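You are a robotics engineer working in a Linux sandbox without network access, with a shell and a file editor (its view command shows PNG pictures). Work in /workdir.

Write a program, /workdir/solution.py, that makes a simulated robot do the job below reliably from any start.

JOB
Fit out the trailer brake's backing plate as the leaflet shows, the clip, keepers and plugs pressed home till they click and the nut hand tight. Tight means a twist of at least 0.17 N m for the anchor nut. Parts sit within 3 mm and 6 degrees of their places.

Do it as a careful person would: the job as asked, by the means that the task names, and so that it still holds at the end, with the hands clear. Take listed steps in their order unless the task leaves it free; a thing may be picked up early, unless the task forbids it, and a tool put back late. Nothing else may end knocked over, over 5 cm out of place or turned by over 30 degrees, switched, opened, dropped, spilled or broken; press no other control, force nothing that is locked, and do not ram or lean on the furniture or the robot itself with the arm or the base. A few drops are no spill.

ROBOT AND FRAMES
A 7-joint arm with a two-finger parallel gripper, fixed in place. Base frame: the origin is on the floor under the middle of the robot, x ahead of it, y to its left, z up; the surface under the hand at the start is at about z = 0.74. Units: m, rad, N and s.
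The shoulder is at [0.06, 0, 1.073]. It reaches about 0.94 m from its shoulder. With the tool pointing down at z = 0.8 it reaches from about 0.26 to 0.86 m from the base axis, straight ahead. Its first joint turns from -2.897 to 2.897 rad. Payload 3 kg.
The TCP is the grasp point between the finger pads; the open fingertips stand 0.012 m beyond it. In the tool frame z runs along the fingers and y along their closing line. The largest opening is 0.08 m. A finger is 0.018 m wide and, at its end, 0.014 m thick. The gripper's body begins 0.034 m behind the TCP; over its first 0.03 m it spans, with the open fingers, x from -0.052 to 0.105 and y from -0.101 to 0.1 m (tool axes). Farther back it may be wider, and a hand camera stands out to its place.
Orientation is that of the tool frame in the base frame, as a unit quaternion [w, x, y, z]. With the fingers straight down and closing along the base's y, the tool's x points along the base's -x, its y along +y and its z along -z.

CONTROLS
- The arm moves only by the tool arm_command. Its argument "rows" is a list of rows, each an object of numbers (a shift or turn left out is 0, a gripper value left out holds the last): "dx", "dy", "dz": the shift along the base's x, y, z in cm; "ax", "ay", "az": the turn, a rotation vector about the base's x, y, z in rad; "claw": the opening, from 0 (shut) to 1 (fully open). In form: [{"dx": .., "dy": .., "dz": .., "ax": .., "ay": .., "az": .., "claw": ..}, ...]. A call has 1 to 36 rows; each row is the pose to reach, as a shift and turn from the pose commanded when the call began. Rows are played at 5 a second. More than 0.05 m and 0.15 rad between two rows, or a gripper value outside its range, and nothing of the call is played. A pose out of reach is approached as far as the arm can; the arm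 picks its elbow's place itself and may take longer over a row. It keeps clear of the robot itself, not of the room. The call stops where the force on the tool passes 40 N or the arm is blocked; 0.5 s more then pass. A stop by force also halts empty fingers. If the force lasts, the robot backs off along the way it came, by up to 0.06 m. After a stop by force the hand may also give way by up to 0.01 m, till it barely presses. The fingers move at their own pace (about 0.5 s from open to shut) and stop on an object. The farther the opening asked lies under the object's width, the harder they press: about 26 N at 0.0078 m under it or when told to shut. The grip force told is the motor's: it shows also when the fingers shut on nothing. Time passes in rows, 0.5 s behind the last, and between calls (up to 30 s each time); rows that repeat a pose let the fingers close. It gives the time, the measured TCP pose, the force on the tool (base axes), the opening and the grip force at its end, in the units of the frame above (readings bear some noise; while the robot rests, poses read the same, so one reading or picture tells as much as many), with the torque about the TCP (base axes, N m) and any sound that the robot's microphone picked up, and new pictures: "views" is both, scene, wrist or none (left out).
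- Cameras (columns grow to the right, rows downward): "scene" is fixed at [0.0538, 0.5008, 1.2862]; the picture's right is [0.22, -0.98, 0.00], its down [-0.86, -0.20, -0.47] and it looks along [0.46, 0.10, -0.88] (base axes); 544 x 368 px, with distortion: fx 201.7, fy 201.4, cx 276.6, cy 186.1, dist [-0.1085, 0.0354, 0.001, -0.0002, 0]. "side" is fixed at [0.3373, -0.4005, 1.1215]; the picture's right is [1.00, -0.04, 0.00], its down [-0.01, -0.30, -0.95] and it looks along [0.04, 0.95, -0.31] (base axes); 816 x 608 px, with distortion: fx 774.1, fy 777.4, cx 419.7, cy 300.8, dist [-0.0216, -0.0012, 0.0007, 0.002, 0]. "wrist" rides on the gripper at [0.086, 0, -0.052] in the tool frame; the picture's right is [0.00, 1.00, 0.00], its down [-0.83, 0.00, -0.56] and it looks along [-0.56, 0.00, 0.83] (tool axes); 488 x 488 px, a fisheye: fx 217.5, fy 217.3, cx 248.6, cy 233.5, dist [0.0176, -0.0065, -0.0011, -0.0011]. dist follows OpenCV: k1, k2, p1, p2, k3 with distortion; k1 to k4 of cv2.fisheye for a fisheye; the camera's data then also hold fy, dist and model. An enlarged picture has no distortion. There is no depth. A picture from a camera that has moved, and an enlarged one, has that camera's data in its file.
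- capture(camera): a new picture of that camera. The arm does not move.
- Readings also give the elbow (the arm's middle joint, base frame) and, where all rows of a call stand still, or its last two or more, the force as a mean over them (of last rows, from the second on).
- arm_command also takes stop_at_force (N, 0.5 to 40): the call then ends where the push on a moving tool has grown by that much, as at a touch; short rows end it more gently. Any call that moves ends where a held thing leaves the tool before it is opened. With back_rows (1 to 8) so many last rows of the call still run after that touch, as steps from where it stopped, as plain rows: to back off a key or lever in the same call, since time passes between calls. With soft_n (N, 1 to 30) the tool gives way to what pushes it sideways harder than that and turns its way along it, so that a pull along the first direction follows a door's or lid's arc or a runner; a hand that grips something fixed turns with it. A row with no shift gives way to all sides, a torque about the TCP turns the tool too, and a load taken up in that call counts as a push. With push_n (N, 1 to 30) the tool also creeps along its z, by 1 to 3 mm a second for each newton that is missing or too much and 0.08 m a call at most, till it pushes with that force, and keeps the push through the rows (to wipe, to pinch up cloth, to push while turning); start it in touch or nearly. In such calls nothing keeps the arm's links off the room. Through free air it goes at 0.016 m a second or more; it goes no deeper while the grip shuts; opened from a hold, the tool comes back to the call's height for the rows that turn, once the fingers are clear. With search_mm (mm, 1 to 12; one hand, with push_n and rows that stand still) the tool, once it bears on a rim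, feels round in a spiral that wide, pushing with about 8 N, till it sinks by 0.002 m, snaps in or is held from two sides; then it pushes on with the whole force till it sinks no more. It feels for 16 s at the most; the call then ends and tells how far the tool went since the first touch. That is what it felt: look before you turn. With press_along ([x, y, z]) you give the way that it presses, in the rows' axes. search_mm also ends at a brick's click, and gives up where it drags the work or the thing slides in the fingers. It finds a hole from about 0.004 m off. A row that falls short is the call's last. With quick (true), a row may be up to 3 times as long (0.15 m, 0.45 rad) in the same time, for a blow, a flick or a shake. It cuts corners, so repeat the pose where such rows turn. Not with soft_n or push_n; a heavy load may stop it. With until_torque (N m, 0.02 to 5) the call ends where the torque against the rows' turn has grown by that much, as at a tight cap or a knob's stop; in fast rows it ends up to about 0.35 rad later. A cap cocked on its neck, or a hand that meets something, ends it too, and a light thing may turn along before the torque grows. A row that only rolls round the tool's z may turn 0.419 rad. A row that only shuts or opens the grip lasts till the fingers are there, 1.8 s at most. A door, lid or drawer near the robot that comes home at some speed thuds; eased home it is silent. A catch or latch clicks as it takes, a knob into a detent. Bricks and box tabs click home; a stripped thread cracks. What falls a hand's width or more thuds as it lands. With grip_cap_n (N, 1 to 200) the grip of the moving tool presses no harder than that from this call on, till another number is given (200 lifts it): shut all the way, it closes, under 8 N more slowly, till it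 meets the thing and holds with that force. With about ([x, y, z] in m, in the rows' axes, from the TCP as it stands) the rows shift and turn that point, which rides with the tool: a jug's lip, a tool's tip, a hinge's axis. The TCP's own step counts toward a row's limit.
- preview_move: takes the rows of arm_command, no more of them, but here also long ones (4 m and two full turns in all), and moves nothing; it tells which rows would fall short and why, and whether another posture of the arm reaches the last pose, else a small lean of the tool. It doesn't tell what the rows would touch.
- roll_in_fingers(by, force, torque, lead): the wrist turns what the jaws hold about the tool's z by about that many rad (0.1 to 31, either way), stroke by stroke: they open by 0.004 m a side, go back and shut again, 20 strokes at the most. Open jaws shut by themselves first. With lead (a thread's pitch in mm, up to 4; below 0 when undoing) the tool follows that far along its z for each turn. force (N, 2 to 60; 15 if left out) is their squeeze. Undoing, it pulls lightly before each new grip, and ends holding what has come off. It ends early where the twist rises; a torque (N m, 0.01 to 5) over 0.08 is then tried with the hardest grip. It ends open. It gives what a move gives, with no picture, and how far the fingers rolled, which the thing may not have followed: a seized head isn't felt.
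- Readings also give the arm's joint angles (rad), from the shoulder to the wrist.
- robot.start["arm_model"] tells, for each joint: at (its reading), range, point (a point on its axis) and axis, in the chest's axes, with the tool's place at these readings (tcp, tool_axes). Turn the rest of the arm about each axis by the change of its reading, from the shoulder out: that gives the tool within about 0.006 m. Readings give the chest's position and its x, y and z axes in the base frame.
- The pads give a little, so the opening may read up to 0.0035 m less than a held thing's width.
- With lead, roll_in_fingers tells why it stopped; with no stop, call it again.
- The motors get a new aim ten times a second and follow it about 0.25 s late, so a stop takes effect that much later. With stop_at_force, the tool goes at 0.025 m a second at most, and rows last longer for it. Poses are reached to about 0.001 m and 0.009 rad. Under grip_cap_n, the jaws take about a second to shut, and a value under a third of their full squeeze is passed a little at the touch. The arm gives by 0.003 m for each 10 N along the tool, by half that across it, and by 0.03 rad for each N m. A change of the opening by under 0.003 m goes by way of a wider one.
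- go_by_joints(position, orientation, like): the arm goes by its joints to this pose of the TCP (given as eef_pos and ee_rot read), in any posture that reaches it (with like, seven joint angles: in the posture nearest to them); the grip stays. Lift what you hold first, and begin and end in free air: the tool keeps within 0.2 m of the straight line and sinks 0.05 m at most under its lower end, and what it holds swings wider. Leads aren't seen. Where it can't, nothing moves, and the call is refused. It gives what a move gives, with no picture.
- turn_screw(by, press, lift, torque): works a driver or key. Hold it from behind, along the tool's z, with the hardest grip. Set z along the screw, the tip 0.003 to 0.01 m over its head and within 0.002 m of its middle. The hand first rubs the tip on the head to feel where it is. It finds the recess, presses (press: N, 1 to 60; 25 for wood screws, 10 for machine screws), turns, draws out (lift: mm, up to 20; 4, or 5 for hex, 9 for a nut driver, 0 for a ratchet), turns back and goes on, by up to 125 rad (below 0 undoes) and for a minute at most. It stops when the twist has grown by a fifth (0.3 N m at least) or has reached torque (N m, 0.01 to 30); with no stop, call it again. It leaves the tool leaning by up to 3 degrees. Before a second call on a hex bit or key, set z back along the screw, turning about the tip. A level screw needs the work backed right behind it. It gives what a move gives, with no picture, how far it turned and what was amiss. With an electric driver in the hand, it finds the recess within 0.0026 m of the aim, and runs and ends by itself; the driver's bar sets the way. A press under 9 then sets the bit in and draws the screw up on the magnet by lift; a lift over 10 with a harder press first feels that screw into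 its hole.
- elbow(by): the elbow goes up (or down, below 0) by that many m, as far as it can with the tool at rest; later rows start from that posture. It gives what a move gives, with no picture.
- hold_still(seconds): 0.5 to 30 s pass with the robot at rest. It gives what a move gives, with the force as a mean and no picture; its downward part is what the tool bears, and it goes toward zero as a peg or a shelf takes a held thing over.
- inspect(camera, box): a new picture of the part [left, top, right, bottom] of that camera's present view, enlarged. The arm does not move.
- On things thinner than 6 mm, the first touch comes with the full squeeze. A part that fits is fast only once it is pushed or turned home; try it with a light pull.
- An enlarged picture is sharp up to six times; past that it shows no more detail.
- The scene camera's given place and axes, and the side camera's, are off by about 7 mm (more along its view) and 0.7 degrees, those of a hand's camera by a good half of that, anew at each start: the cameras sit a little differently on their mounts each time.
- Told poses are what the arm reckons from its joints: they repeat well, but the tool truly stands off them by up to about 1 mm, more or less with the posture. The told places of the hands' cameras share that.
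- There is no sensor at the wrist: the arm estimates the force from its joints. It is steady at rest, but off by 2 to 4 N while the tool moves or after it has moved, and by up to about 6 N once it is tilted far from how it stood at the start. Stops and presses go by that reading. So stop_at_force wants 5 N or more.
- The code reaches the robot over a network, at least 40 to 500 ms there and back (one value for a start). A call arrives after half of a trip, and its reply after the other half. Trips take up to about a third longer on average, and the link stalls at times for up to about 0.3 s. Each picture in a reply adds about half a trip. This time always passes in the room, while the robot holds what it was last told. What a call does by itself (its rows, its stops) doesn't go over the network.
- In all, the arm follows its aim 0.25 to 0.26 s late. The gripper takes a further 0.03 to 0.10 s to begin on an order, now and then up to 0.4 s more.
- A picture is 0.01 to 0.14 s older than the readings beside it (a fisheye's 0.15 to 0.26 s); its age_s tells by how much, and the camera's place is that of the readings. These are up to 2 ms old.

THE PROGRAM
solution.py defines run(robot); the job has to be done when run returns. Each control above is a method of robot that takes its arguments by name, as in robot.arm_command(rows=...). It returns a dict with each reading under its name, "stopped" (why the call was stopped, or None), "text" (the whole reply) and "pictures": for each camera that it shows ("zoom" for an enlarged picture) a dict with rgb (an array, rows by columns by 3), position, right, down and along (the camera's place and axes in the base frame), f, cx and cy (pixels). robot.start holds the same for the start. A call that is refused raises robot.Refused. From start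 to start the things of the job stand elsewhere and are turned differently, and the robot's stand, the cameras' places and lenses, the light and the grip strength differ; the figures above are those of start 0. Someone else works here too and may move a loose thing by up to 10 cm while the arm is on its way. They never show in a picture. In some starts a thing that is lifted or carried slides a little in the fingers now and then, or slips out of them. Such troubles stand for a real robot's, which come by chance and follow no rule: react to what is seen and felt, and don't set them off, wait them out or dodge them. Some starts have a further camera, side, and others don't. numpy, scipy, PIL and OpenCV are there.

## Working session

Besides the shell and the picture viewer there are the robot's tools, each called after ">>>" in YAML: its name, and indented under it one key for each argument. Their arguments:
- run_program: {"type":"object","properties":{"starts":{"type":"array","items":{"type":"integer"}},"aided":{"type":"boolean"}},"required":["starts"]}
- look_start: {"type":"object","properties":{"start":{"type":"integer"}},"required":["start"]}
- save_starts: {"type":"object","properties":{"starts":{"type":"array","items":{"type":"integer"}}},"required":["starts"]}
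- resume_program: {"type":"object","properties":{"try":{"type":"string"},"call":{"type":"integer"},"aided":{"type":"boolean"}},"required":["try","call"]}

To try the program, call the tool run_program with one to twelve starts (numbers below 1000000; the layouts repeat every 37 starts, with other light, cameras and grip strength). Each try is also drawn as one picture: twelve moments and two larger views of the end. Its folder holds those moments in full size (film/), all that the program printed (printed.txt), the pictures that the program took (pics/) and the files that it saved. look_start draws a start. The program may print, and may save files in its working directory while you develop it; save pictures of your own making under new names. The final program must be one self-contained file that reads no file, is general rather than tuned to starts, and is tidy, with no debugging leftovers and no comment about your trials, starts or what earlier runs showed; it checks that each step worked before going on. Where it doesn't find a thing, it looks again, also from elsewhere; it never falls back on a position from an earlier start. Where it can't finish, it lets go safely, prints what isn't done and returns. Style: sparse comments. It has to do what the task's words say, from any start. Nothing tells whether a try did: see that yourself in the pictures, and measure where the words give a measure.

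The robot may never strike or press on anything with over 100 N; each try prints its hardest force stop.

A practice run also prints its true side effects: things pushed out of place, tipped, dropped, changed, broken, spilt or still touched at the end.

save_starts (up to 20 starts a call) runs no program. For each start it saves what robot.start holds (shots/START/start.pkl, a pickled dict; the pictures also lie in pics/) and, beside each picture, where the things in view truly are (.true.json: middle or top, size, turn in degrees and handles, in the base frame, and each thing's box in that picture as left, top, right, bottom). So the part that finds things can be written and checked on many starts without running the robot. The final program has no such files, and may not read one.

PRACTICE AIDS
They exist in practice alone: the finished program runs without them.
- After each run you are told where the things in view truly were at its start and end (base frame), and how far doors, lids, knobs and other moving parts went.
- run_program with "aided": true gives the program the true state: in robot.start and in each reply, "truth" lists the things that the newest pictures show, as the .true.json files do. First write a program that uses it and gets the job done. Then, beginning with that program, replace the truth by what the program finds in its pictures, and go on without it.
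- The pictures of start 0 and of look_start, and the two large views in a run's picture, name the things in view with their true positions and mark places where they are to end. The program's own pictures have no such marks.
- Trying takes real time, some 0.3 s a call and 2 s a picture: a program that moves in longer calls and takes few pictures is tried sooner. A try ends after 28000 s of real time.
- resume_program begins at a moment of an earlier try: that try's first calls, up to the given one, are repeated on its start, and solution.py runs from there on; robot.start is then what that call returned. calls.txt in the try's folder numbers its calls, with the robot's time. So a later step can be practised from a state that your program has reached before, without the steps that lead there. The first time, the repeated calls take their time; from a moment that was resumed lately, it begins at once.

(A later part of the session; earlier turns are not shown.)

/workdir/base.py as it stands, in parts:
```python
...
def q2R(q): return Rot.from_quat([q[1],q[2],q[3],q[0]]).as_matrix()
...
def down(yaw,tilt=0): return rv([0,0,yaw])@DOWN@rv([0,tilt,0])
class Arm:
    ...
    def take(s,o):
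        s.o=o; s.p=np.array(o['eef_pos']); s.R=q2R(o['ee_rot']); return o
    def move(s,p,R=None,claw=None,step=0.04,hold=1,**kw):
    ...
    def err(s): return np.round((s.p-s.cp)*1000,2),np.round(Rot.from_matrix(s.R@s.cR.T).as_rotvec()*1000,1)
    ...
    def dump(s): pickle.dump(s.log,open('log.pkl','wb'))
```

>>> run_program:
  starts: [0]
  aided: true

```text
start 0: the program ran to its end; ended at 13 s after 13 calls; force stops 0; side effects: none; picture: runs/005_start0/film.png
truly, at the start (base frame, m): curved magnet lever middle [0.223, 0.65, 0.782], turned -45.0 degrees; short green spring middle [-0.006, 0.66, 0.755], turned 115.0 degrees; round brake magnet middle [0.012, 0.583, 0.759], turned 9.0 degrees; brown lined brake shoe middle [0.113, 0.782, 0.769], turned 50.0 degrees; grey lined brake shoe middle [0.548, 0.292, 0.769], turned -45.0 degrees; star wheel adjuster middle [0.508, 0.125, 0.763], turned 130.0 degrees; spring seat middle [0.518, 0.443, 0.76], turned -45.0 degrees; red hold down spring middle [0.301, 0.233, 0.751], turned 19.0 degrees; spring seat middle [0.552, 0.41, 0.76], turned -45.0 degrees; red hold down spring middle [0.438, 0.337, 0.76], turned 140.0 degrees; wide anchor washer middle [0.354, 0.276, 0.759], turned -45.0 degrees; white magnet clip middle [0.071, 0.443, 0.747], turned 149.0 degrees; gold spring keeper middle [0.626, 0.226, 0.754], turned 73.0 degrees; rubber blanking plug middle [0.589, 0.451, 0.751], turned -47.0 degrees; gold spring keeper middle [0.675, 0.492, 0.746], turned 53.0 degrees; rubber blanking plug middle [0.601, 0.167, 0.751], turned 43.0 degrees
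truly, at the end (base frame, m): curved magnet lever middle [0.223, 0.65, 0.782], turned -45.0 degrees; short green spring middle [-0.006, 0.66, 0.755], turned 115.0 degrees; round brake magnet middle [0.012, 0.583, 0.759], turned 9.0 degrees; brown lined brake shoe middle [0.113, 0.782, 0.769], turned 50.0 degrees; grey lined brake shoe middle [0.548, 0.292, 0.769], turned -45.0 degrees; star wheel adjuster middle [0.508, 0.125, 0.763], turned 130.0 degrees; spring seat middle [0.518, 0.443, 0.76], turned -45.0 degrees; red hold down spring middle [0.301, 0.233, 0.751], turned 19.0 degrees; spring seat middle [0.552, 0.41, 0.76], turned -45.0 degrees; red hold down spring middle [0.438, 0.337, 0.76], turned 140.0 degrees; wide anchor washer middle [0.354, 0.276, 0.759], turned -45.0 degrees; white magnet clip middle [0.071, 0.443, 0.747], turned 149.0 degrees; gold spring keeper middle [0.626, 0.226, 0.754], turned 73.0 degrees; rubber blanking plug middle [0.589, 0.451, 0.751], turned -47.0 degrees; gold spring keeper middle [0.675, 0.492, 0.746], turned 53.0 degrees; rubber blanking plug middle [0.601, 0.167, 0.751], turned 43.0 degrees
 spring', 'centre': [0.301, 0.233, 0.751], 'size': [0.017, 0.017, 0.022], 'yaw': 19.0, 'tilt': 0, 'foot_top_z': [0.74, 0.762]}, {'name': 'spring seat', 'centre': [0.552, 0.41, 0.76], 'size': [0.022, 0.022, 0.006], 'yaw': -45.0, 'tilt': 0, 'foot_top_z': [0.757, 0.763]}, {'name': 'red hold down spring', 'centre': [0.438, 0.337, 0.76], 'size': [0.017, 0.017, 0.022], 'yaw': 140.0, 'tilt': 0, 'foot_top_z': [0.749, 0.771]}, {'name': 'wide anchor washer', 'centre': [0.354, 0.276, 0.759], 'size': [0.044, 0.044, 0.004], 'yaw': -45.0, 'tilt': 0, 'foot_top_z': [0.757, 0.761]}, {'name': 'white magnet clip', 'centre': [0.071, 0.443, 0.747], 'size':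 [0.018, 0.018, 0.014], 'yaw': 149.0, 'tilt': 180, 'foot_top_z': [0.74, 0.754]}, {'name': 'gold spring keeper', 'centre': [0.626, 0.226, 0.754], 'size': [0.022, 0.022, 0.011], 'yaw': 73.0, 'tilt': 0, 'foot_top_z': [0.749, 0.76]}, {'name': 'rubber blanking plug', 'centre': [0.589, 0.451, 0.751], 'size': [0.022, 0.022, 0.019], 'yaw': -47.0, 'tilt': 90, 'foot_top_z': [0.736, 0.766]}, {'name': 'gold spring keeper', 'centre': [0.675, 0.492, 0.746], 'size': [0.022, 0.022, 0.011], 'yaw': 53.0, 'tilt': 0, 'foot_top_z': [0.74, 0.751]}, {'name': 'rubber blanking plug', 'centre': [0.601, 0.167, 0.751], 'size': [0.022, 0.022, 0.019], 'yaw': 43.0, 'tilt': 90, 'foot_top_z': [0.736, 0.766]}], 'pictures': {'wrist': {'position': array([0.2432, 0.5618, 0.982 ]), 'right': array([0.494 , 0.8694, 0.0009]), 'down': array([ 0.7196, -0.4093,  0.5609]), 'along': array([ 0.4881, -0.2765, -0.8279]), 'f': 217.5, 'cx': 248.6, 'cy': 233.5, 'fy': 217.3, 'dist': array([ 0.0176, -0.0065, -0.0011, -0.0011]), 'model': 'fisheye', 'age_s': 0.229, 'rgb': array([[[0, 1, 0],
        [0, 0, 0],
        [0, 0, 0],
        ...,
        [0, 0, 0],
        [0, 0, 0],
        [0, 0, 0]],

       [[0, 1, 0],
        [0, 0, 0],
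        [0, 0, 0],
        ...,
        [0, 0, 0],
        [0, 0, 0],
        [1, 1, 2]],

       [[0, 0, 0],
        [0, 0, 0],
        [1, 0, 0],
        ...,
        [0, 0, 0],
        [0, 1, 1],
        [2, 2, 2]],

       ...,

       [[0, 2, 0],
        [0, 0, 0],
        [0, 0, 0],
        ...,
        [0, 0, 0],
        [0, 0, 0],
        [0, 0, 0]],

       [[0, 0, 0],
        [0, 0, 0],
        [0, 0, 0],
        ...,
        [0, 0, 0],
        [0, 0, 0],
        [1, 2, 0]],

       [[0, 0, 0],
        [0, 0, 0],
        [0, 0, 0],
        ...,
        [0, 0, 0],
        [0, 0, 0],
        [0, 0, 0]]], shape=(488, 488, 3), dtype=uint8)}}}
```

```bash
cd /workdir; d=$(ls -d runs/*|tail -1); ls $d $d/pics; cut -c1-900 $d/printed.txt | head -80
```

```text
runs/005_start0:
calls.txt
film
film.png
log.pkl
pics
printed.txt
solution.py

runs/005_start0/pics:
000_scene.json
000_scene.png
000_side.json
000_side.png
000_wrist.json
000_wrist.png
002_wrist.json
002_wrist.png
003_zoom.json
003_zoom.png
006_wrist.json
006_wrist.png
007_zoom.json
007_zoom.png
010_wrist.json
010_wrist.png
011_zoom.json
011_zoom.png
012_zoom.json
012_zoom.png
013_zoom.json
013_zoom.png
014_zoom.json
014_zoom.png
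015_wrist.json
015_wrist.png
/workdir/runs/005_start0 ['Refused', 'start']
time: 2.2
eef_pos: [0.3242, 0.4835, 0.9297]
ee_rot: [-0.001, -0.384, 0.923, 0.0]
force: [1.2, -1.5, 0.3]
wrist_torque: [0.11, 0.18, -0.02]
opening: 0.08
grip_force: 0.2
joint angles: [0.913, 0.204, 0.159, 2.203, -0.044, 0.738, 0.312]
elbow: [0.1378, 0.122, 1.366]
joints allow a turn about the tool's z of: [1.745, -4.538]
chest position: [0.0, 0.0001, 1.0729]
chest axes: [[1.0, 0.0001, 0.0], [-0.0001, 1.0, 0.0], [0.0, 0.0, 1.0]] (array([ 0.42, -0.3 , -0.3 ]), array([-0.8,  1.8,  3.5])) 1.4820728302001953
{'stopped': None, 'time': 2.2, 'eef_pos': [0.3242, 0.4835, 0.9297], 'ee_rot': [-0.001, -0.384, 0.923, 0.0], 'force': [1.2, -1.5, 0.3], 'wrist_torque': [0.11, 0.18, -0.02], 'opening': 0.08, 'grip_force': 0.2, 'joint angles': [0.913, 0.204, 0.159, 2.203, -0.044, 0.738, 0.312], 'elbow': [0.1378, 0.122, 1.366], "joints allow a turn about the tool's z of": [1.745, -4.538], 'chest position': [0.0, 0.0001, 1.0729], 'chest axes': [[1.0, 0.0001, 0.0], [-0.0001, 1.0, 0.0], [0.0, 0.0, 1.0]], 'truth': [{'name': 'curved magnet lever', 'centre': [0.223, 0.65, 0.782], 'size': [0.081, 0.141, 0.051], 'yaw': -45.0, 'tilt': 0, 'foot_top_z': [0.757, 0.808]}, {'name': 'short green spring', 'centre': [-0.006, 0.66, 0.755], 'size': [0.022, 0.022, 0.012], 'yaw': 115.0, 'tilt': 0, 'foot_top_z': [0.749, 0.761]}, {'name': 'round brake magnet', 'centre': [0.012, 0.583, 0.759], 'size': [0.05, 0.05, 0.02], 'yaw': 9.0
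2.6840500831604004
{'position': array([0.2626, 0.4222, 0.9818]), 'right': array([-0.709 ,  0.7052,  0.0028]), 'down': array([0.5843, 0.5852, 0.5624]), 'along': array([ 0.3949,  0.4004, -0.8268]), 'f': 443.5, 'cx': 239.8, 'cy': 198.0, 'age_s': 0.242, 'tag': 'z', 'tp': array([0.3242, 0.4835, 0.9297]), 'tR': array([[-7.04904812e-01, -7.09299510e-01, -1.84713414e-03],
       [-7.09299510e-01,  7.04906813e-01, -7.68471842e-04],
       [ 1.84713414e-03,  7.68471842e-04, -9.99997999e-01]]), 'box': [150, 150, 350, 350]} (488, 488, 3) 3.941892147064209
time: 5.6
eef_pos: [0.3603, 0.4786, 0.9297]
ee_rot: [0.0, 0.864, -0.503, -0.003]
force: [-0.6, -1.8, 0.3]
wrist_torque: [0.1, -0.11, 0.04]
opening: 0.08
grip_force: 0.1
joint angles: [0.719, 0.248, 0.295, 2.15, -0.098, 0.756, -1.011]
elbow: [0.1601, 0.1199, 1.36]
joints allow a turn about the tool's z of: [3.142, -3.142]
chest position: [0.0, 0.0001, 1.0729]
chest axes: [[1.0, 0.0, 0.0], [0.0, 1.0, 0.0], [0.0, 0.0, 1.0]] (array([ 0.54, -0.28, -0.3 ]), array([3. , 5.2, 2.2])) 5.968262434005737
{'stopped': None, 'time': 5.6, 'eef_pos': [0.3603, 0.4786, 0.9297], 'ee_rot': [0.0, 0.864, -0.503, -0.003], 'force': [-0.6, -1.8, 0.3], 'wrist_torque': [0.1, -0.11, 0.04], 'opening': 0.08, 'grip_force': 0.1, 'joint angles': [0.719, 0.248, 0.295, 2.15, -0.098, 0.756, -1.011], 'elbow': [0.1601, 0.1199, 1.36], "joints allow a turn about the tool's z of": [3.142, -3.142], 'chest position': [0.0, 0.0001, 1.0729], 'chest axes': [[1.0, 0.0, 0.0], [0.0, 1.0, 0.0], [0.0, 0.0, 1.0]], 'truth': [{'name': 'curved magnet lever', 'centre': [0.223, 0.65, 0.782], 'size': [0.081, 0.141, 0.051], 'yaw': -45.0, 'tilt': 0, 'foot_top_z': [0.757, 0.808]}, {'name': 'short green spring', 'centre': [-0.006, 0.66, 0.755], 'size': [0.022, 0.022, 0.012], 'yaw': 115.0, 'tilt':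 0, 'foot_top_z': [0.749, 0.761]}, {'name': 'round brake magnet', 'centre': [0.012, 0.583, 0.759], 'size': [0.05, 0.05, 0.02], 'yaw': 9.0, 'tilt
8.416430234909058
{'position': array([0.4022, 0.4031, 0.9814]), 'right': array([-0.8695, -0.4938,  0.0009]), 'down': array([-0.4066,  0.7168,  0.5664]), 'along': array([-0.2804,  0.4921, -0.8242]), 'f': 443.5, 'cx': 239.8, 'cy': 198.0, 'age_s': 0.232, 'tag': 'z', 'tp': array([0.3603, 0.4786, 0.9297]), 'tR': array([[ 0.49371795, -0.86960663, -0.00518652],
       [-0.86960663, -0.49373596,  0.00301947],
       [-0.00518652,  0.00301947, -0.99998199]]), 'box': [150, 150, 350, 350]} (488, 488, 3) 9.29815673828125
time: 11.0
eef_pos: [0.3185, 0.5196, 0.9297]
ee_rot: [-0.001, 0.256, 0.967, -0.001]
force: [2.9, -3.0, 1.4]
wrist_torque: [0.41, 0.2, -0.03]
opening: 0.08
grip_force: 0.0
joint angles: [1.112, 0.278, -0.003, 2.093, 0.005, 0.773, 1.625]
elbow: [0.134, 0.1491, 1.354]
joints allow a turn about the tool's z of: [0.524, -5.934]
chest position: [0.0, 0.0001, 1.0729]
chest axes: [[1.0, 0.0, 0.0], [0.0, 1.0, 0.0], [0.0, 0.0, 1.0]] (array([-0.39, -0.18, -0.3 ]), array([-1.4,  2.4, -2.6])) 12.259239196777344
{'stopped': None, 'time': 11.0, 'eef_pos': [0.3185, 0.5196, 0.9297], 'ee_rot': [-0.001, 0.256, 0.967, -0.001], 'force': [2.9, -3.0, 1.4], 'wrist_torque': [0.41, 0.2, -0.03], 'opening': 0.08, 'grip_force': 0.0, 'joint angles': [1.112, 0.278, -0.003, 2.093, 0.005, 0.773, 1.625], 'elbow': [0.134, 0.1491, 1.354], "joints allow a turn about the tool's z of": [0.524, -5.934], 'chest position': [0.0, 0.0001, 1.0729], 'chest axes': [[1.0, 0.0, 0.0], [0.0, 1.0, 0.0], [0.0, 0.0, 1.0]], 'truth': [{'name': 'curved magnet lever', 'centre': [0.223, 0.65, 0.782], 'size': [0.081, 0.141, 0.051], 'yaw': -45.0, 'tilt': 0, 'foot_top_z': [0.757, 0.808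]}, {'name': 'short green spring', 'centre': [-0.006, 0.66, 0.755], 'size': [0.022, 0.022, 0.012], 'yaw': 115.0, 'tilt': 0, 'foot_top_z': [0.749, 0.761]}, {'name': 'round brake magnet', 'centre': [0.012, 0.583, 0.759], 'size': [0.05, 0.05, 0.02], 'yaw': 9.0, 'ti
13.64622950553894
{'position': array([0.2432, 0.5618, 0.9821]), 'right': array([0.4941, 0.8693, 0.0009]), 'down': array([ 0.7196, -0.4095,  0.5609]), 'along': array([ 0.488 , -0.2765, -0.8279]), 'f': 443.5, 'cx': 239.8, 'cy': 198.0, 'age_s': 0.216, 'tag': 'z', 'tp': array([0.3185, 0.5196, 0.9297]), 'tR': array([[-0.86900813,  0.49479177, -0.00244447],
       [ 0.49479576,  0.86900813, -0.00142111],
       [ 0.00142111, -0.00244447, -0.999996  ]]), 'box': [150, 150, 350, 350]} (488, 488, 3) 14.299414157867432
{'position': array([0.2432, 0.5618, 0.9821]), 'right': array([0.494 , 0.8694, 0.001 ]), 'down': array([ 0.7196, -0.4093,  0.5609]), 'along': array([ 0.4881, -0.2764, -0.8279]), 'f': 942.7, 'cx': 262.7, 'cy': -205.1, 'age_s': 0.249, 'tag': 'z', 'tp': array([0.3185, 0.5196, 0.9297]), 'tR': array([[-0.86900813,  0.49479177, -0.00244447],
       [ 0.49479576,  0.86900813, -0.00142111],
       [ 0.00142111, -0.00244447, -0.999996  ]]), 'box': [200, 280, 290, 370]} (488, 488, 3) 15.013370275497437
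{'position': array([0.2432, 0.5618, 0.9821]), 'right': array([0.494 , 0.8694, 0.001 ]), 'down': array([ 0.7196, -0.4094,  0.5609]), 'along': array([ 0.4881, -0.2764, -0.8279]), 'f': 292.3, 'cx': 554.3, 'cy': 327.1, 'age_s': 0.244, 'tag': 'z', 'tp': array([0.3185, 0.5196, 0.9297]), 'tR': array([[-0.86900813,  0.49479177, -0.00244447],
       [ 0.49479576,  0.86900813, -0.00142111],
       [ 0.00142111, -0.00244447, -0.999996  ]]), 'box': [20, 150, 200, 250]} (488, 488, 3) 15.80019211769104
{'position': array([0.2432, 0.5618, 0.982 ]), 'right': array([0.494 , 0.8694, 0.0009]), 'down': array([ 0.7196, -0.4093,  0.5609]), 'along': array([ 0.4881, -0.2764, -0.8279]), 'f': 113.8, 'cx': 243.8, 'cy': 243.8, 'age_s': 0.243, 'tag': 'z', 'tp': array([0.3185, 0.5196, 0.9297]), 'tR': array([[-0.86900813,  0.49479177, -0.00244447],
       [ 0.49479576,  0.86900813, -0.00142111],
       [ 0.00142111, -0.00244447, -0.999996  ]]), 'box': [44, 44, 444, 444]} (488, 488, 3) 16.531771659851074
{'stopped': None, 'text': 'taken', 'taken': '', 'truth': [{'name': 'curved magnet lever', 'centre': [0.223, 0.65, 0.782], 'size': [0.081, 0.141, 0.051], 'yaw': -45.0, 'tilt': 0, 'foot_top_z': [0.757, 0.808]}, {'name': 'short green spring', 'centre': [-0.006, 0.66, 0.755], 'size': [0.022, 0.022, 0.012], 'yaw': 115.0, 'tilt': 0, 'foot_top_z': [0.749, 0.761]}, {'name': 'round brake magnet', 'centre': [0.012, 0.583, 0.759], 'size': [0.05, 0.05, 0.02], 'yaw': 9.0, 'tilt': 0, 'foot_top_z': [0.749, 0.769]}, {'name': 'brown lined brake shoe', 'centre': [0.113, 0.782, 0.769], 'size': [0.108, 0.223, 0.04], 'yaw': 50.0, 'tilt': 0, 'foot_top_z': [0.749, 0.789]}, {'name': 'grey lined brake shoe', 'centre': [0.548, 0.292, 0.769], 'size': [0.108, 0.223, 0.04], 'yaw': -45.0, 'tilt': 0, 'foot_top_z': [0.749, 0.789]}, {'name':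 'star wheel adjuster', 'centre': [0.508, 0.125, 0.763], 'size': [0.08, 0.028, 0
        [0, 0, 0],
        [0, 0, 0],
        ...,
        [0, 0, 0],
        [0, 0, 0],
        [0, 0, 0]],

       [[0, 1, 0],
        [0, 0, 0],
        [0, 0, 0],
        ...,
        [0, 0, 0],
        [0, 0, 0],
        [1, 1, 2]],

       [[0, 0, 0],
        [0, 0, 0],
        [1, 0, 0],
```

```bash
cd /workdir; cat > mont.py <<'E'
import sys
from PIL import Image
def mont(files,out,cols=3,scale=1.0):
    ims=[Image.open(f).convert('RGB') if isinstance(f,str) else Image.fromarray(f) for f in files]
    if scale!=1: ims=[i.resize((int(i.width*scale),int(i.height*scale)),Image.LANCZOS) for i in ims]
    w=max(i.width for i in ims);h=max(i.height for i in ims)
    W=Image.new('RGB',(w*min(cols,len(ims)),h*((len(ims)+cols-1)//cols)))
    for k,i in enumerate(ims): W.paste(i,((k%cols)*w,(k//cols)*h))
    W.save(out)
if __name__=='__main__': mont(sys.argv[4:],sys.argv[1],int(sys.argv[2]),float(sys.argv[3]))
E
d=runs/005_start0/pics; python3 mont.py tmp/m.png 3 1 $d/002_wrist.png $d/003_zoom.png $d/010_wrist.png $d/011_zoom.png $d/012_zoom.png $d/014_zoom.png
python3 - <<'E'
import pickle,numpy as np
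from base import *
for s in range(0,25,3):
    st=pickle.load(open(f'shots/{s}/start.pkl','rb'));p=st['pictures']['wrist'];R=q2R(st['ee_rot'])
    print(np.round(R.T@(p['position']-st['eef_pos']),4),np.round(R.T@p['right'],4),np.round(R.T@p['along'],4),p['f'],p['fy'],p['cx'],p['cy'],p['dist'])
E
```

```text
[ 0.087  -0.0007 -0.0518] [ 0.0014  1.     -0.0017] [-0.5627  0.0022  0.8267] 217.5 217.3 248.6 233.5 [ 0.0176 -0.0065 -0.0011 -0.0011]
[ 0.0861 -0.0009 -0.0521] [9.e-04 1.e+00 4.e-04] [-5.629e-01  2.000e-04  8.266e-01] 217.5 217.3 248.6 233.5 [ 0.0176 -0.0065 -0.0011 -0.0011]
[ 0.0863 -0.001  -0.0518] [-7.e-04  1.e+00  3.e-04] [-5.611e-01 -5.000e-04  8.278e-01] 217.5 217.3 248.6 233.5 [ 0.0176 -0.0065 -0.0011 -0.0011]
[ 0.086   0.0006 -0.0521] [ 7.0e-04  1.0e+00 -1.4e-03] [-0.5605  0.0015  0.8281] 217.5 217.3 248.6 233.5 [ 0.0176 -0.0065 -0.0011 -0.0011]
[ 0.0855  0.     -0.052 ] [-3.0e-04  1.0e+00  1.6e-03] [-0.5646 -0.0015  0.8254] 217.5 217.3 248.6 233.5 [ 0.0176 -0.0065 -0.0011 -0.0011]
[ 0.0867  0.001  -0.0519] [5.e-04 1.e+00 9.e-04] [-5.628e-01 -5.000e-04  8.267e-01] 217.5 217.3 248.6 233.5 [ 0.0176 -0.0065 -0.0011 -0.0011]
[ 0.0863 -0.0006 -0.0519] [-1.9e-03  1.0e+00  6.0e-04] [-0.5624 -0.0016  0.8269] 217.5 217.3 248.6 233.5 [ 0.0176 -0.0065 -0.0011 -0.0011]
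[ 0.0859  0.0007 -0.0519] [0.0017 1.     0.0022] [-5.617e-01 -8.000e-04  8.273e-01] 217.5 217.3 248.6 233.5 [ 0.0176 -0.0065 -0.0011 -0.0011]
[ 0.0869 -0.0006 -0.0522] [-2.e-03  1.e+00 -5.e-04] [-5.626e-01 -7.000e-04  8.267e-01] 217.5 217.3 248.6 233.5 [ 0.0176 -0.0065 -0.0011 -0.0011]
```

View /workdir/tmp/m.png

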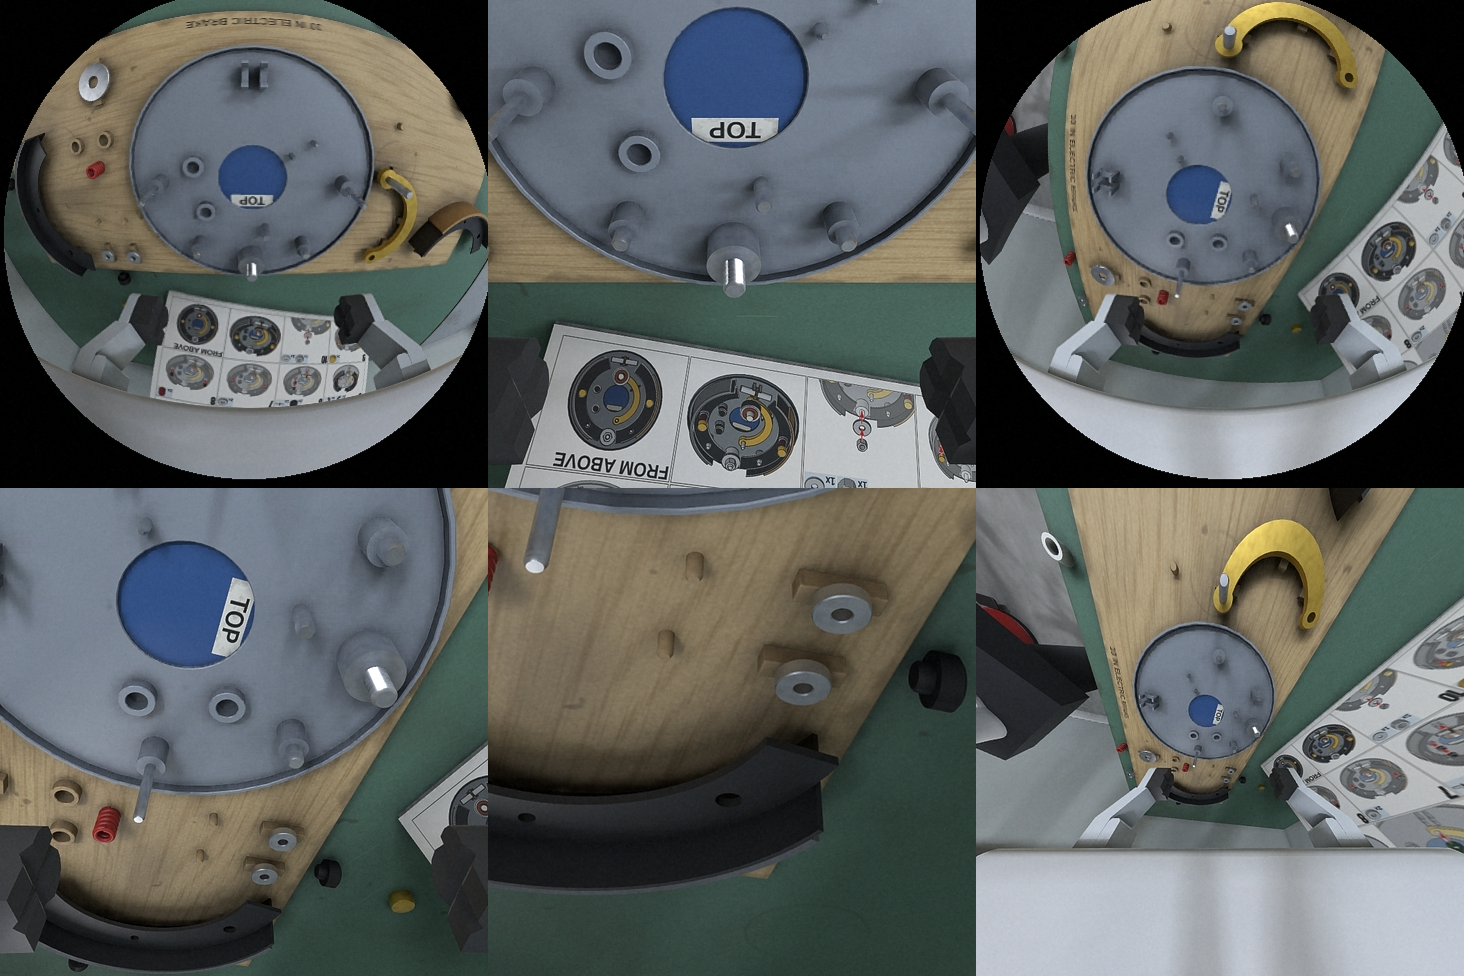

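```bash
cd /workdir; cat >> base.py <<'E'
CAMP=np.array([0.086,0,-0.052]); CAMR=np.array([[0,1,0],[-0.827,0,-0.562],[-0.562,0,0.827]])
def box_for(a,P,rad):
    c=CAMR@(a.R.T@(np.array(P)-a.p)-CAMP)
    d=np.linalg.norm(c); th=np.arccos(c[2]/d); r=217.5*th*(1+0.0176*th**2)
    u=np.array([248.6,233.5])+r*c[:2]/max(1e-9,np.hypot(*c[:2])); h=217.5*rad/d
    return np.clip([u[0]-h,u[1]-h,u[0]+h,u[1]+h],0,487)
def view(P,yaw,dist,elev):
    """tool pose (down) with the camera at dist from P, elev rad off vertical"""
    R=down(yaw); cam=np.array(P)+dist*(R[:,0]*np.sin(elev)+np.array([0,0,np.cos(elev)]))
    return cam-R@CAMP,R
E
cat > solution.py <<'E'
import sys; sys.path.insert(0,'/workdir')
from base import *
def run(robot):
    a=Arm(robot); L=open('log.txt','w')
    def go(p,R):
        a.move(p,R); p0,R0=a.p,a.R
        a.take(robot.hold_still(seconds=0.6))
        print('go',np.round((a.p-p0)*1e3,2),a.err(),a.o['stopped'],file=L)
    def shot(tag,P,rad):
        p=a.shot(tag,box_for(a,P,rad))
        print(tag,np.round(a.R.T@(p['position']-a.p),4),np.round(a.R.T@p['right'],4),np.round(a.R.T@p['along'],4),p['f'],file=L)
    c=np.array([0.352,0.508,0.772]); U=np.array([.7071,-.7071,0]); V=np.array([.7071,.7071,0])
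    for yaw in (-0.9,-0.2,0.785,1.57,2.4):
        p,R=view(c,yaw,0.22,0.55); go(p,R)
        shot('plate',c,0.13)
        for du,dv in ((-.06,.06),(.06,.06),(-.06,-.05),(.06,-.05)):
            shot('quad',c+du*U+dv*V+[0,0,0.02],0.06)
    parts=dict(lever=([0.223,0.65,0.77],0.09),shoeb=([0.113,0.782,0.769],0.13),green=([-0.006,0.66,0.755],0.025),magnet=([0.012,0.583,0.759],0.04),clip=([0.071,0.443,0.747],0.025),
      red=([0.301,0.233,0.751],.025),washer=([0.354,0.276,0.759],.04),nut=([0.385,0.155,0.752],.04),adj=([0.508,0.125,0.763],.05),plug=([0.601,0.167,0.751],.025),keeper=([0.626,0.226,0.754],.025),shoeg=([0.548,0.292,0.769],.13),seat=([0.535,0.427,0.76],.05))
    for k,(P,rad) in parts.items():
        b=np.arctan2(P[1],P[0])
        for dy,el in ((-1.1,0.7),(0,0.3),(1.1,0.7)):
            p,R=view(P,b+dy,0.22 if rad>0.06 else 0.18,el)
            if dy==-1.1: a.move(np.r_[a.cp[:2],0.93]); a.move(np.r_[p[:2],0.93],R)
            go(p,R); shot(k,P,rad)
            if rad>0.06: shot(k+'_z',P,rad*0.6)
    a.dump(); L.close()
E
```

```text
(no output)
```

>>> run_program:
  starts: [0]

```text
start 0: the program ran to its end; ended at 255 s after 187 calls; force stops 0; side effects: none; picture: runs/006_start0/film.png
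truly, at the start (base frame, m): curved magnet lever middle [0.223, 0.65, 0.782], turned -45.0 degrees; short green spring middle [-0.006, 0.66, 0.755], turned 115.0 degrees; round brake magnet middle [0.012, 0.583, 0.759], turned 9.0 degrees; brown lined brake shoe middle [0.113, 0.782, 0.769], turned 50.0 degrees; grey lined brake shoe middle [0.548, 0.292, 0.769], turned -45.0 degrees; star wheel adjuster middle [0.508, 0.125, 0.763], turned 130.0 degrees; spring seat middle [0.518, 0.443, 0.76], turned -45.0 degrees; red hold down spring middle [0.301, 0.233, 0.751], turned 19.0 degrees; spring seat middle [0.552, 0.41, 0.76], turned -45.0 degrees; red hold down spring middle [0.438, 0.337, 0.76], turned 140.0 degrees; wide anchor washer middle [0.354, 0.276, 0.759], turned -45.0 degrees; white magnet clip middle [0.071, 0.443, 0.747], turned 149.0 degrees; gold spring keeper middle [0.626, 0.226, 0.754], turned 73.0 degrees; rubber blanking plug middle [0.589, 0.451, 0.751], turned -47.0 degrees; gold spring keeper middle [0.675, 0.492, 0.746], turned 53.0 degrees; rubber blanking plug middle [0.601, 0.167, 0.751], turned 43.0 degrees
truly, at the end (base frame, m): curved magnet lever middle [0.223, 0.65, 0.782], turned -45.0 degrees; short green spring middle [-0.006, 0.66, 0.755], turned 115.0 degrees; round brake magnet middle [0.012, 0.583, 0.759], turned 9.0 degrees; brown lined brake shoe middle [0.113, 0.782, 0.769], turned 50.0 degrees; grey lined brake shoe middle [0.548, 0.292, 0.769], turned -45.0 degrees; star wheel adjuster middle [0.508, 0.125, 0.763], turned 130.0 degrees; spring seat middle [0.518, 0.443, 0.76], turned -45.0 degrees; red hold down spring middle [0.301, 0.233, 0.751], turned 19.0 degrees; spring seat middle [0.552, 0.41, 0.76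], turned -45.0 degrees; red hold down spring middle [0.438, 0.337, 0.76], turned 140.0 degrees; wide anchor washer middle [0.354, 0.276, 0.759], turned -45.0 degrees; white magnet clip middle [0.071, 0.443, 0.747], turned 149.0 degrees; gold spring keeper middle [0.626, 0.226, 0.754], turned 73.0 degrees; rubber blanking plug middle [0.589, 0.451, 0.751], turned -47.0 degrees; gold spring keeper middle [0.675, 0.492, 0.746], turned 53.0 degrees; rubber blanking plug middle [0.601, 0.167, 0.751], turned 43.0 degrees
```

```bash
cd /workdir; d=$(ls -d runs/*|tail -1); head -22 $d/log.txt; tail -1 $d/calls.txt
```

```text
go [-0.1 -0.2 -0.1] (array([-0.08, -0.51, -0.06]), array([ 3.6, -1.7, -0.5])) None
plate [ 0.0865 -0.0005 -0.0523] [ 9.0000e-04  1.0001e+00 -2.4000e-03] [-0.5617  0.0024  0.8273] 307.3
quad [ 0.0865 -0.0005 -0.0523] [ 8.0e-04  1.0e+00 -2.4e-03] [-0.5617  0.0024  0.8273] 542.5
quad [ 0.0865 -0.0005 -0.0522] [ 8.0e-04  1.0e+00 -2.3e-03] [-0.5617  0.0024  0.8273] 843.7
quad [ 0.0865 -0.0005 -0.0523] [ 8.0e-04  1.0e+00 -2.3e-03] [-0.5617  0.0024  0.8273] 578.6
quad [ 0.0865 -0.0005 -0.0523] [ 8.0e-04  1.0e+00 -2.4e-03] [-0.5617  0.0024  0.8273] 888.5
go [-0.2  0.1 -0.1] (array([ 0.61, -0.26, -0.16]), array([-1.4,  6.2,  3.6])) None
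plate [ 0.0871 -0.0008 -0.0518] [ 7.0e-04  1.0e+00 -2.8e-03] [-0.5642  0.0027  0.8257] 307.4
quad [ 0.087  -0.0008 -0.0518] [ 7.0e-04  1.0e+00 -2.8e-03] [-0.5642  0.0027  0.8257] 660.1
quad [ 0.087  -0.0008 -0.0518] [ 7.0e-04  1.0e+00 -2.8e-03] [-0.5642  0.0026  0.8257] 927.7
quad [ 0.087  -0.0008 -0.0518] [ 7.0e-04  1.0e+00 -2.8e-03] [-0.5642  0.0027  0.8257] 532.7
quad [ 0.087  -0.0008 -0.0518] [ 7.0e-04  1.0e+00 -2.8e-03] [-0.5642  0.0026  0.8257] 768.5
go [-0.1  0.1  0. ] (array([-0.09,  0.19, -0.26]), array([1.8, 0.8, 0.9])) None
plate [ 0.0873  0.0001 -0.0517] [1.e-04 1.e+00 0.e+00] [-0.5637 -0.      0.8259] 307.0
quad [ 0.0873  0.0001 -0.0517] [1.e-04 1.e+00 0.e+00] [-0.5637 -0.      0.8259] 869.7
quad [ 0.0873  0.0001 -0.0517] [1.e-04 1.e+00 0.e+00] [-0.5637 -0.      0.8259] 866.9
quad [ 0.0873  0.0001 -0.0517] [1.e-04 1.e+00 0.e+00] [-0.5637 -0.      0.8259] 587.2
quad [ 0.0873  0.0001 -0.0517] [1.0000e-04 1.0001e+00 0.0000e+00] [-0.5637 -0.      0.8259] 584.7
go [0. 0. 0.] (array([ 0.02, -0.21, -0.06]), array([ 2.8, -0. , -2. ])) None
plate [ 0.0872  0.0007 -0.052 ] [1.2e-03 1.0e+00 4.0e-04] [-5.624e-01  4.000e-04  8.268e-01] 307.3
quad [ 0.0872  0.0007 -0.052 ] [1.2e-03 1.0e+00 3.0e-04] [-5.624e-01  5.000e-04  8.268e-01] 944.9
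quad [ 0.0872  0.0007 -0.052 ] [1.2e-03 1.0e+00 4.0e-04] [-5.624e-01  4.000e-04  8.268e-01] 714.2
187 255.3 s inspect
```

```bash
cd /workdir; cp runs/006_start0/log.pkl data0.pkl; python3 - <<'E'
import pickle,numpy as np
from base import *
from mont import mont
L=pickle.load(open('data0.pkl','rb'))
last=None
for i,p in enumerate(L):
    if last is not None and np.allclose(last,p['tp']): continue
    last=p['tp']
    C=np.array([p['right'],p['down'],p['along']]).T
    a=np.arctan2(0.5626,0.8267); CR=np.array([[0,1,0],[-np.cos(a),0,-np.sin(a)],[-np.sin(a),0,np.cos(a)]])
    Rt=C@CR; t=p['position']-Rt@[0.0865,0,-0.052]
    if i<45: print(i,p['tag'],np.round(p['tp'],3),np.round((t-p['tp'])*1e3,1),np.round(Rot.from_matrix(Rt@p['tR'].T).as_rotvec()*1e3,1),'yaw',np.round(np.arctan2(-p['tR'][1,0],-p['tR'][0,0]),2))
print([(i,p['tag']) for i,p in enumerate(L)][25:])
mont([L[i]['rgb'] for i in (10,11,12,13,14,5)],'tmp/m.png')
E
```

```text
0 plate [0.334 0.53  0.908] [-0.2 -0.1  0.2] [ 2.3 -1.2  0.9] yaw -0.9
5 plate [0.324 0.514 0.907] [-0.6 -0.5 -0. ] [ 2.3 -2.5  0.7] yaw -0.2
10 plate [0.331 0.488 0.907] [-0.6 -0.5 -0.2] [ 0.9 -1.   0.1] yaw 0.79
15 plate [0.352 0.479 0.908] [-0.7 -0.7  0. ] [-0.2 -0.4  1.2] yaw 1.57
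20 plate [0.374 0.488 0.908] [-0.6 -0.4  0. ] [ 0.7 -2.5  1.1] yaw 2.4
25 lever [0.168 0.642 0.886] [-0.4 -0.3  0.1] [ 2.5 -1.2  0.4] yaw 0.14
27 lever [0.23  0.67  0.928] [-0.6 -0.4  0.3] [ 0.6 -0.2  2. ] yaw 1.24
29 lever [0.262 0.61  0.887] [-0.8 -0.5 -0.1] [ 2.1 -1.5  2.5] yaw 2.34
31 shoeb [0.06  0.764 0.885] [-0.7 -0.2  0.5] [ 2.1 -1.3  1.4] yaw 0.33
33 shoeb [0.116 0.802 0.927] [-0.6 -0.3  0.4] [ 2.5 -0.7 -0.2] yaw 1.43
35 shoeb [0.158 0.75  0.885] [-0.6 -0.4 -0.1] [ 0.3 -1.4  1.2] yaw 2.53
37 green [-0.032  0.646  0.84 ] [-0.8 -0.3  0.4] [ 2.  -0.3  0.2] yaw 0.48
38 green [-0.006  0.693  0.875] [-0.4 -0.2 -0. ] [ 0.6 -2.3  2.3] yaw 1.58
39 green [0.021 0.647 0.841] [-0.9 -0.5 -0. ] [ 2.  -1.8  1.8] yaw 2.68
40 magnet [-0.015  0.57   0.845] [-0.8 -0.5  0.4] [ 0.5 -2.5  1.1] yaw 0.45
41 magnet [0.013 0.615 0.879] [-0.8 -0.2 -0.2] [ 2.6 -1.   0.9] yaw 1.55
42 magnet [0.039 0.568 0.844] [-0.8 -0.3 -0. ] [ 2.2 -1.   2.3] yaw 2.65
43 clip [0.043 0.433 0.832] [-0.4 -0.3  0.4] [ 1.8 -1.7  0.6] yaw 0.32
44 clip [0.076 0.475 0.867] [-0.6 -0.3  0.1] [ 0.8 -1.   1.2] yaw 1.41
[(25, 'lever'), (26, 'lever_z'), (27, 'lever'), (28, 'lever_z'), (29, 'lever'), (30, 'lever_z'), (31, 'shoeb'), (32, 'shoeb_z'), (33, 'shoeb'), (34, 'shoeb_z'), (35, 'shoeb'), (36, 'shoeb_z'), (37, 'green'), (38, 'green'), (39, 'green'), (40, 'magnet'), (41, 'magnet'), (42, 'magnet'), (43, 'clip'), (44, 'clip'), (45, 'clip'), (46, 'red'), (47, 'red'), (48, 'red'), (49, 'washer'), (50, 'washer'), (51, 'washer'), (52, 'nut'), (53, 'nut'), (54, 'nut'), (55, 'adj'), (56, 'adj'), (57, 'adj'), (58, 'plug'), (59, 'plug'), (60, 'plug'), (61, 'keeper'), (62, 'keeper'), (63, 'keeper'), (64, 'shoeg'), (65, 'shoeg_z'), (66, 'shoeg'), (67, 'shoeg_z'), (68, 'shoeg'), (69, 'shoeg_z'), (70, 'seat'), (71, 'seat'), (72,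 'seat')]
```

View /workdir/tmp/m.png

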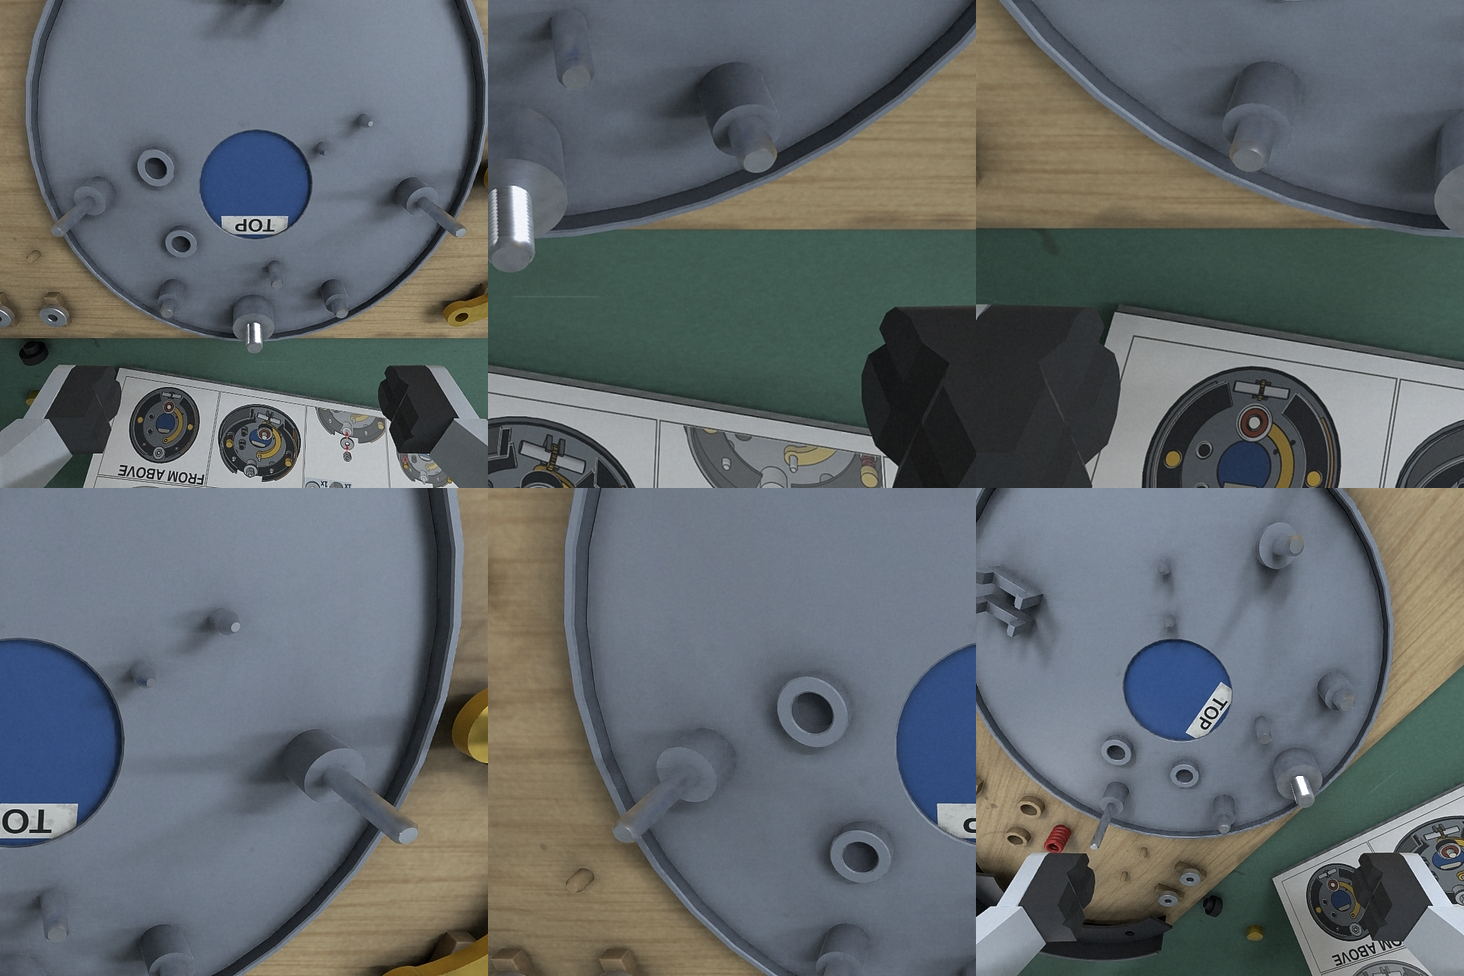

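```bash
cd /workdir; python3 - <<'E'
import pickle,numpy as np
from mont import mont
L=pickle.load(open('data0.pkl','rb'))
mont([L[i]['rgb'] for i in (25,27,29,31,33,35,64,66,68)],'tmp/m.png')
mont([L[i]['rgb'] for i in (37,38,40,41,43,44,46,47,49,52,53,55,56,58,59,60,61,62,70,71)],'tmp/m2.png',5,0.65)
E
```

```text
(no output)
```

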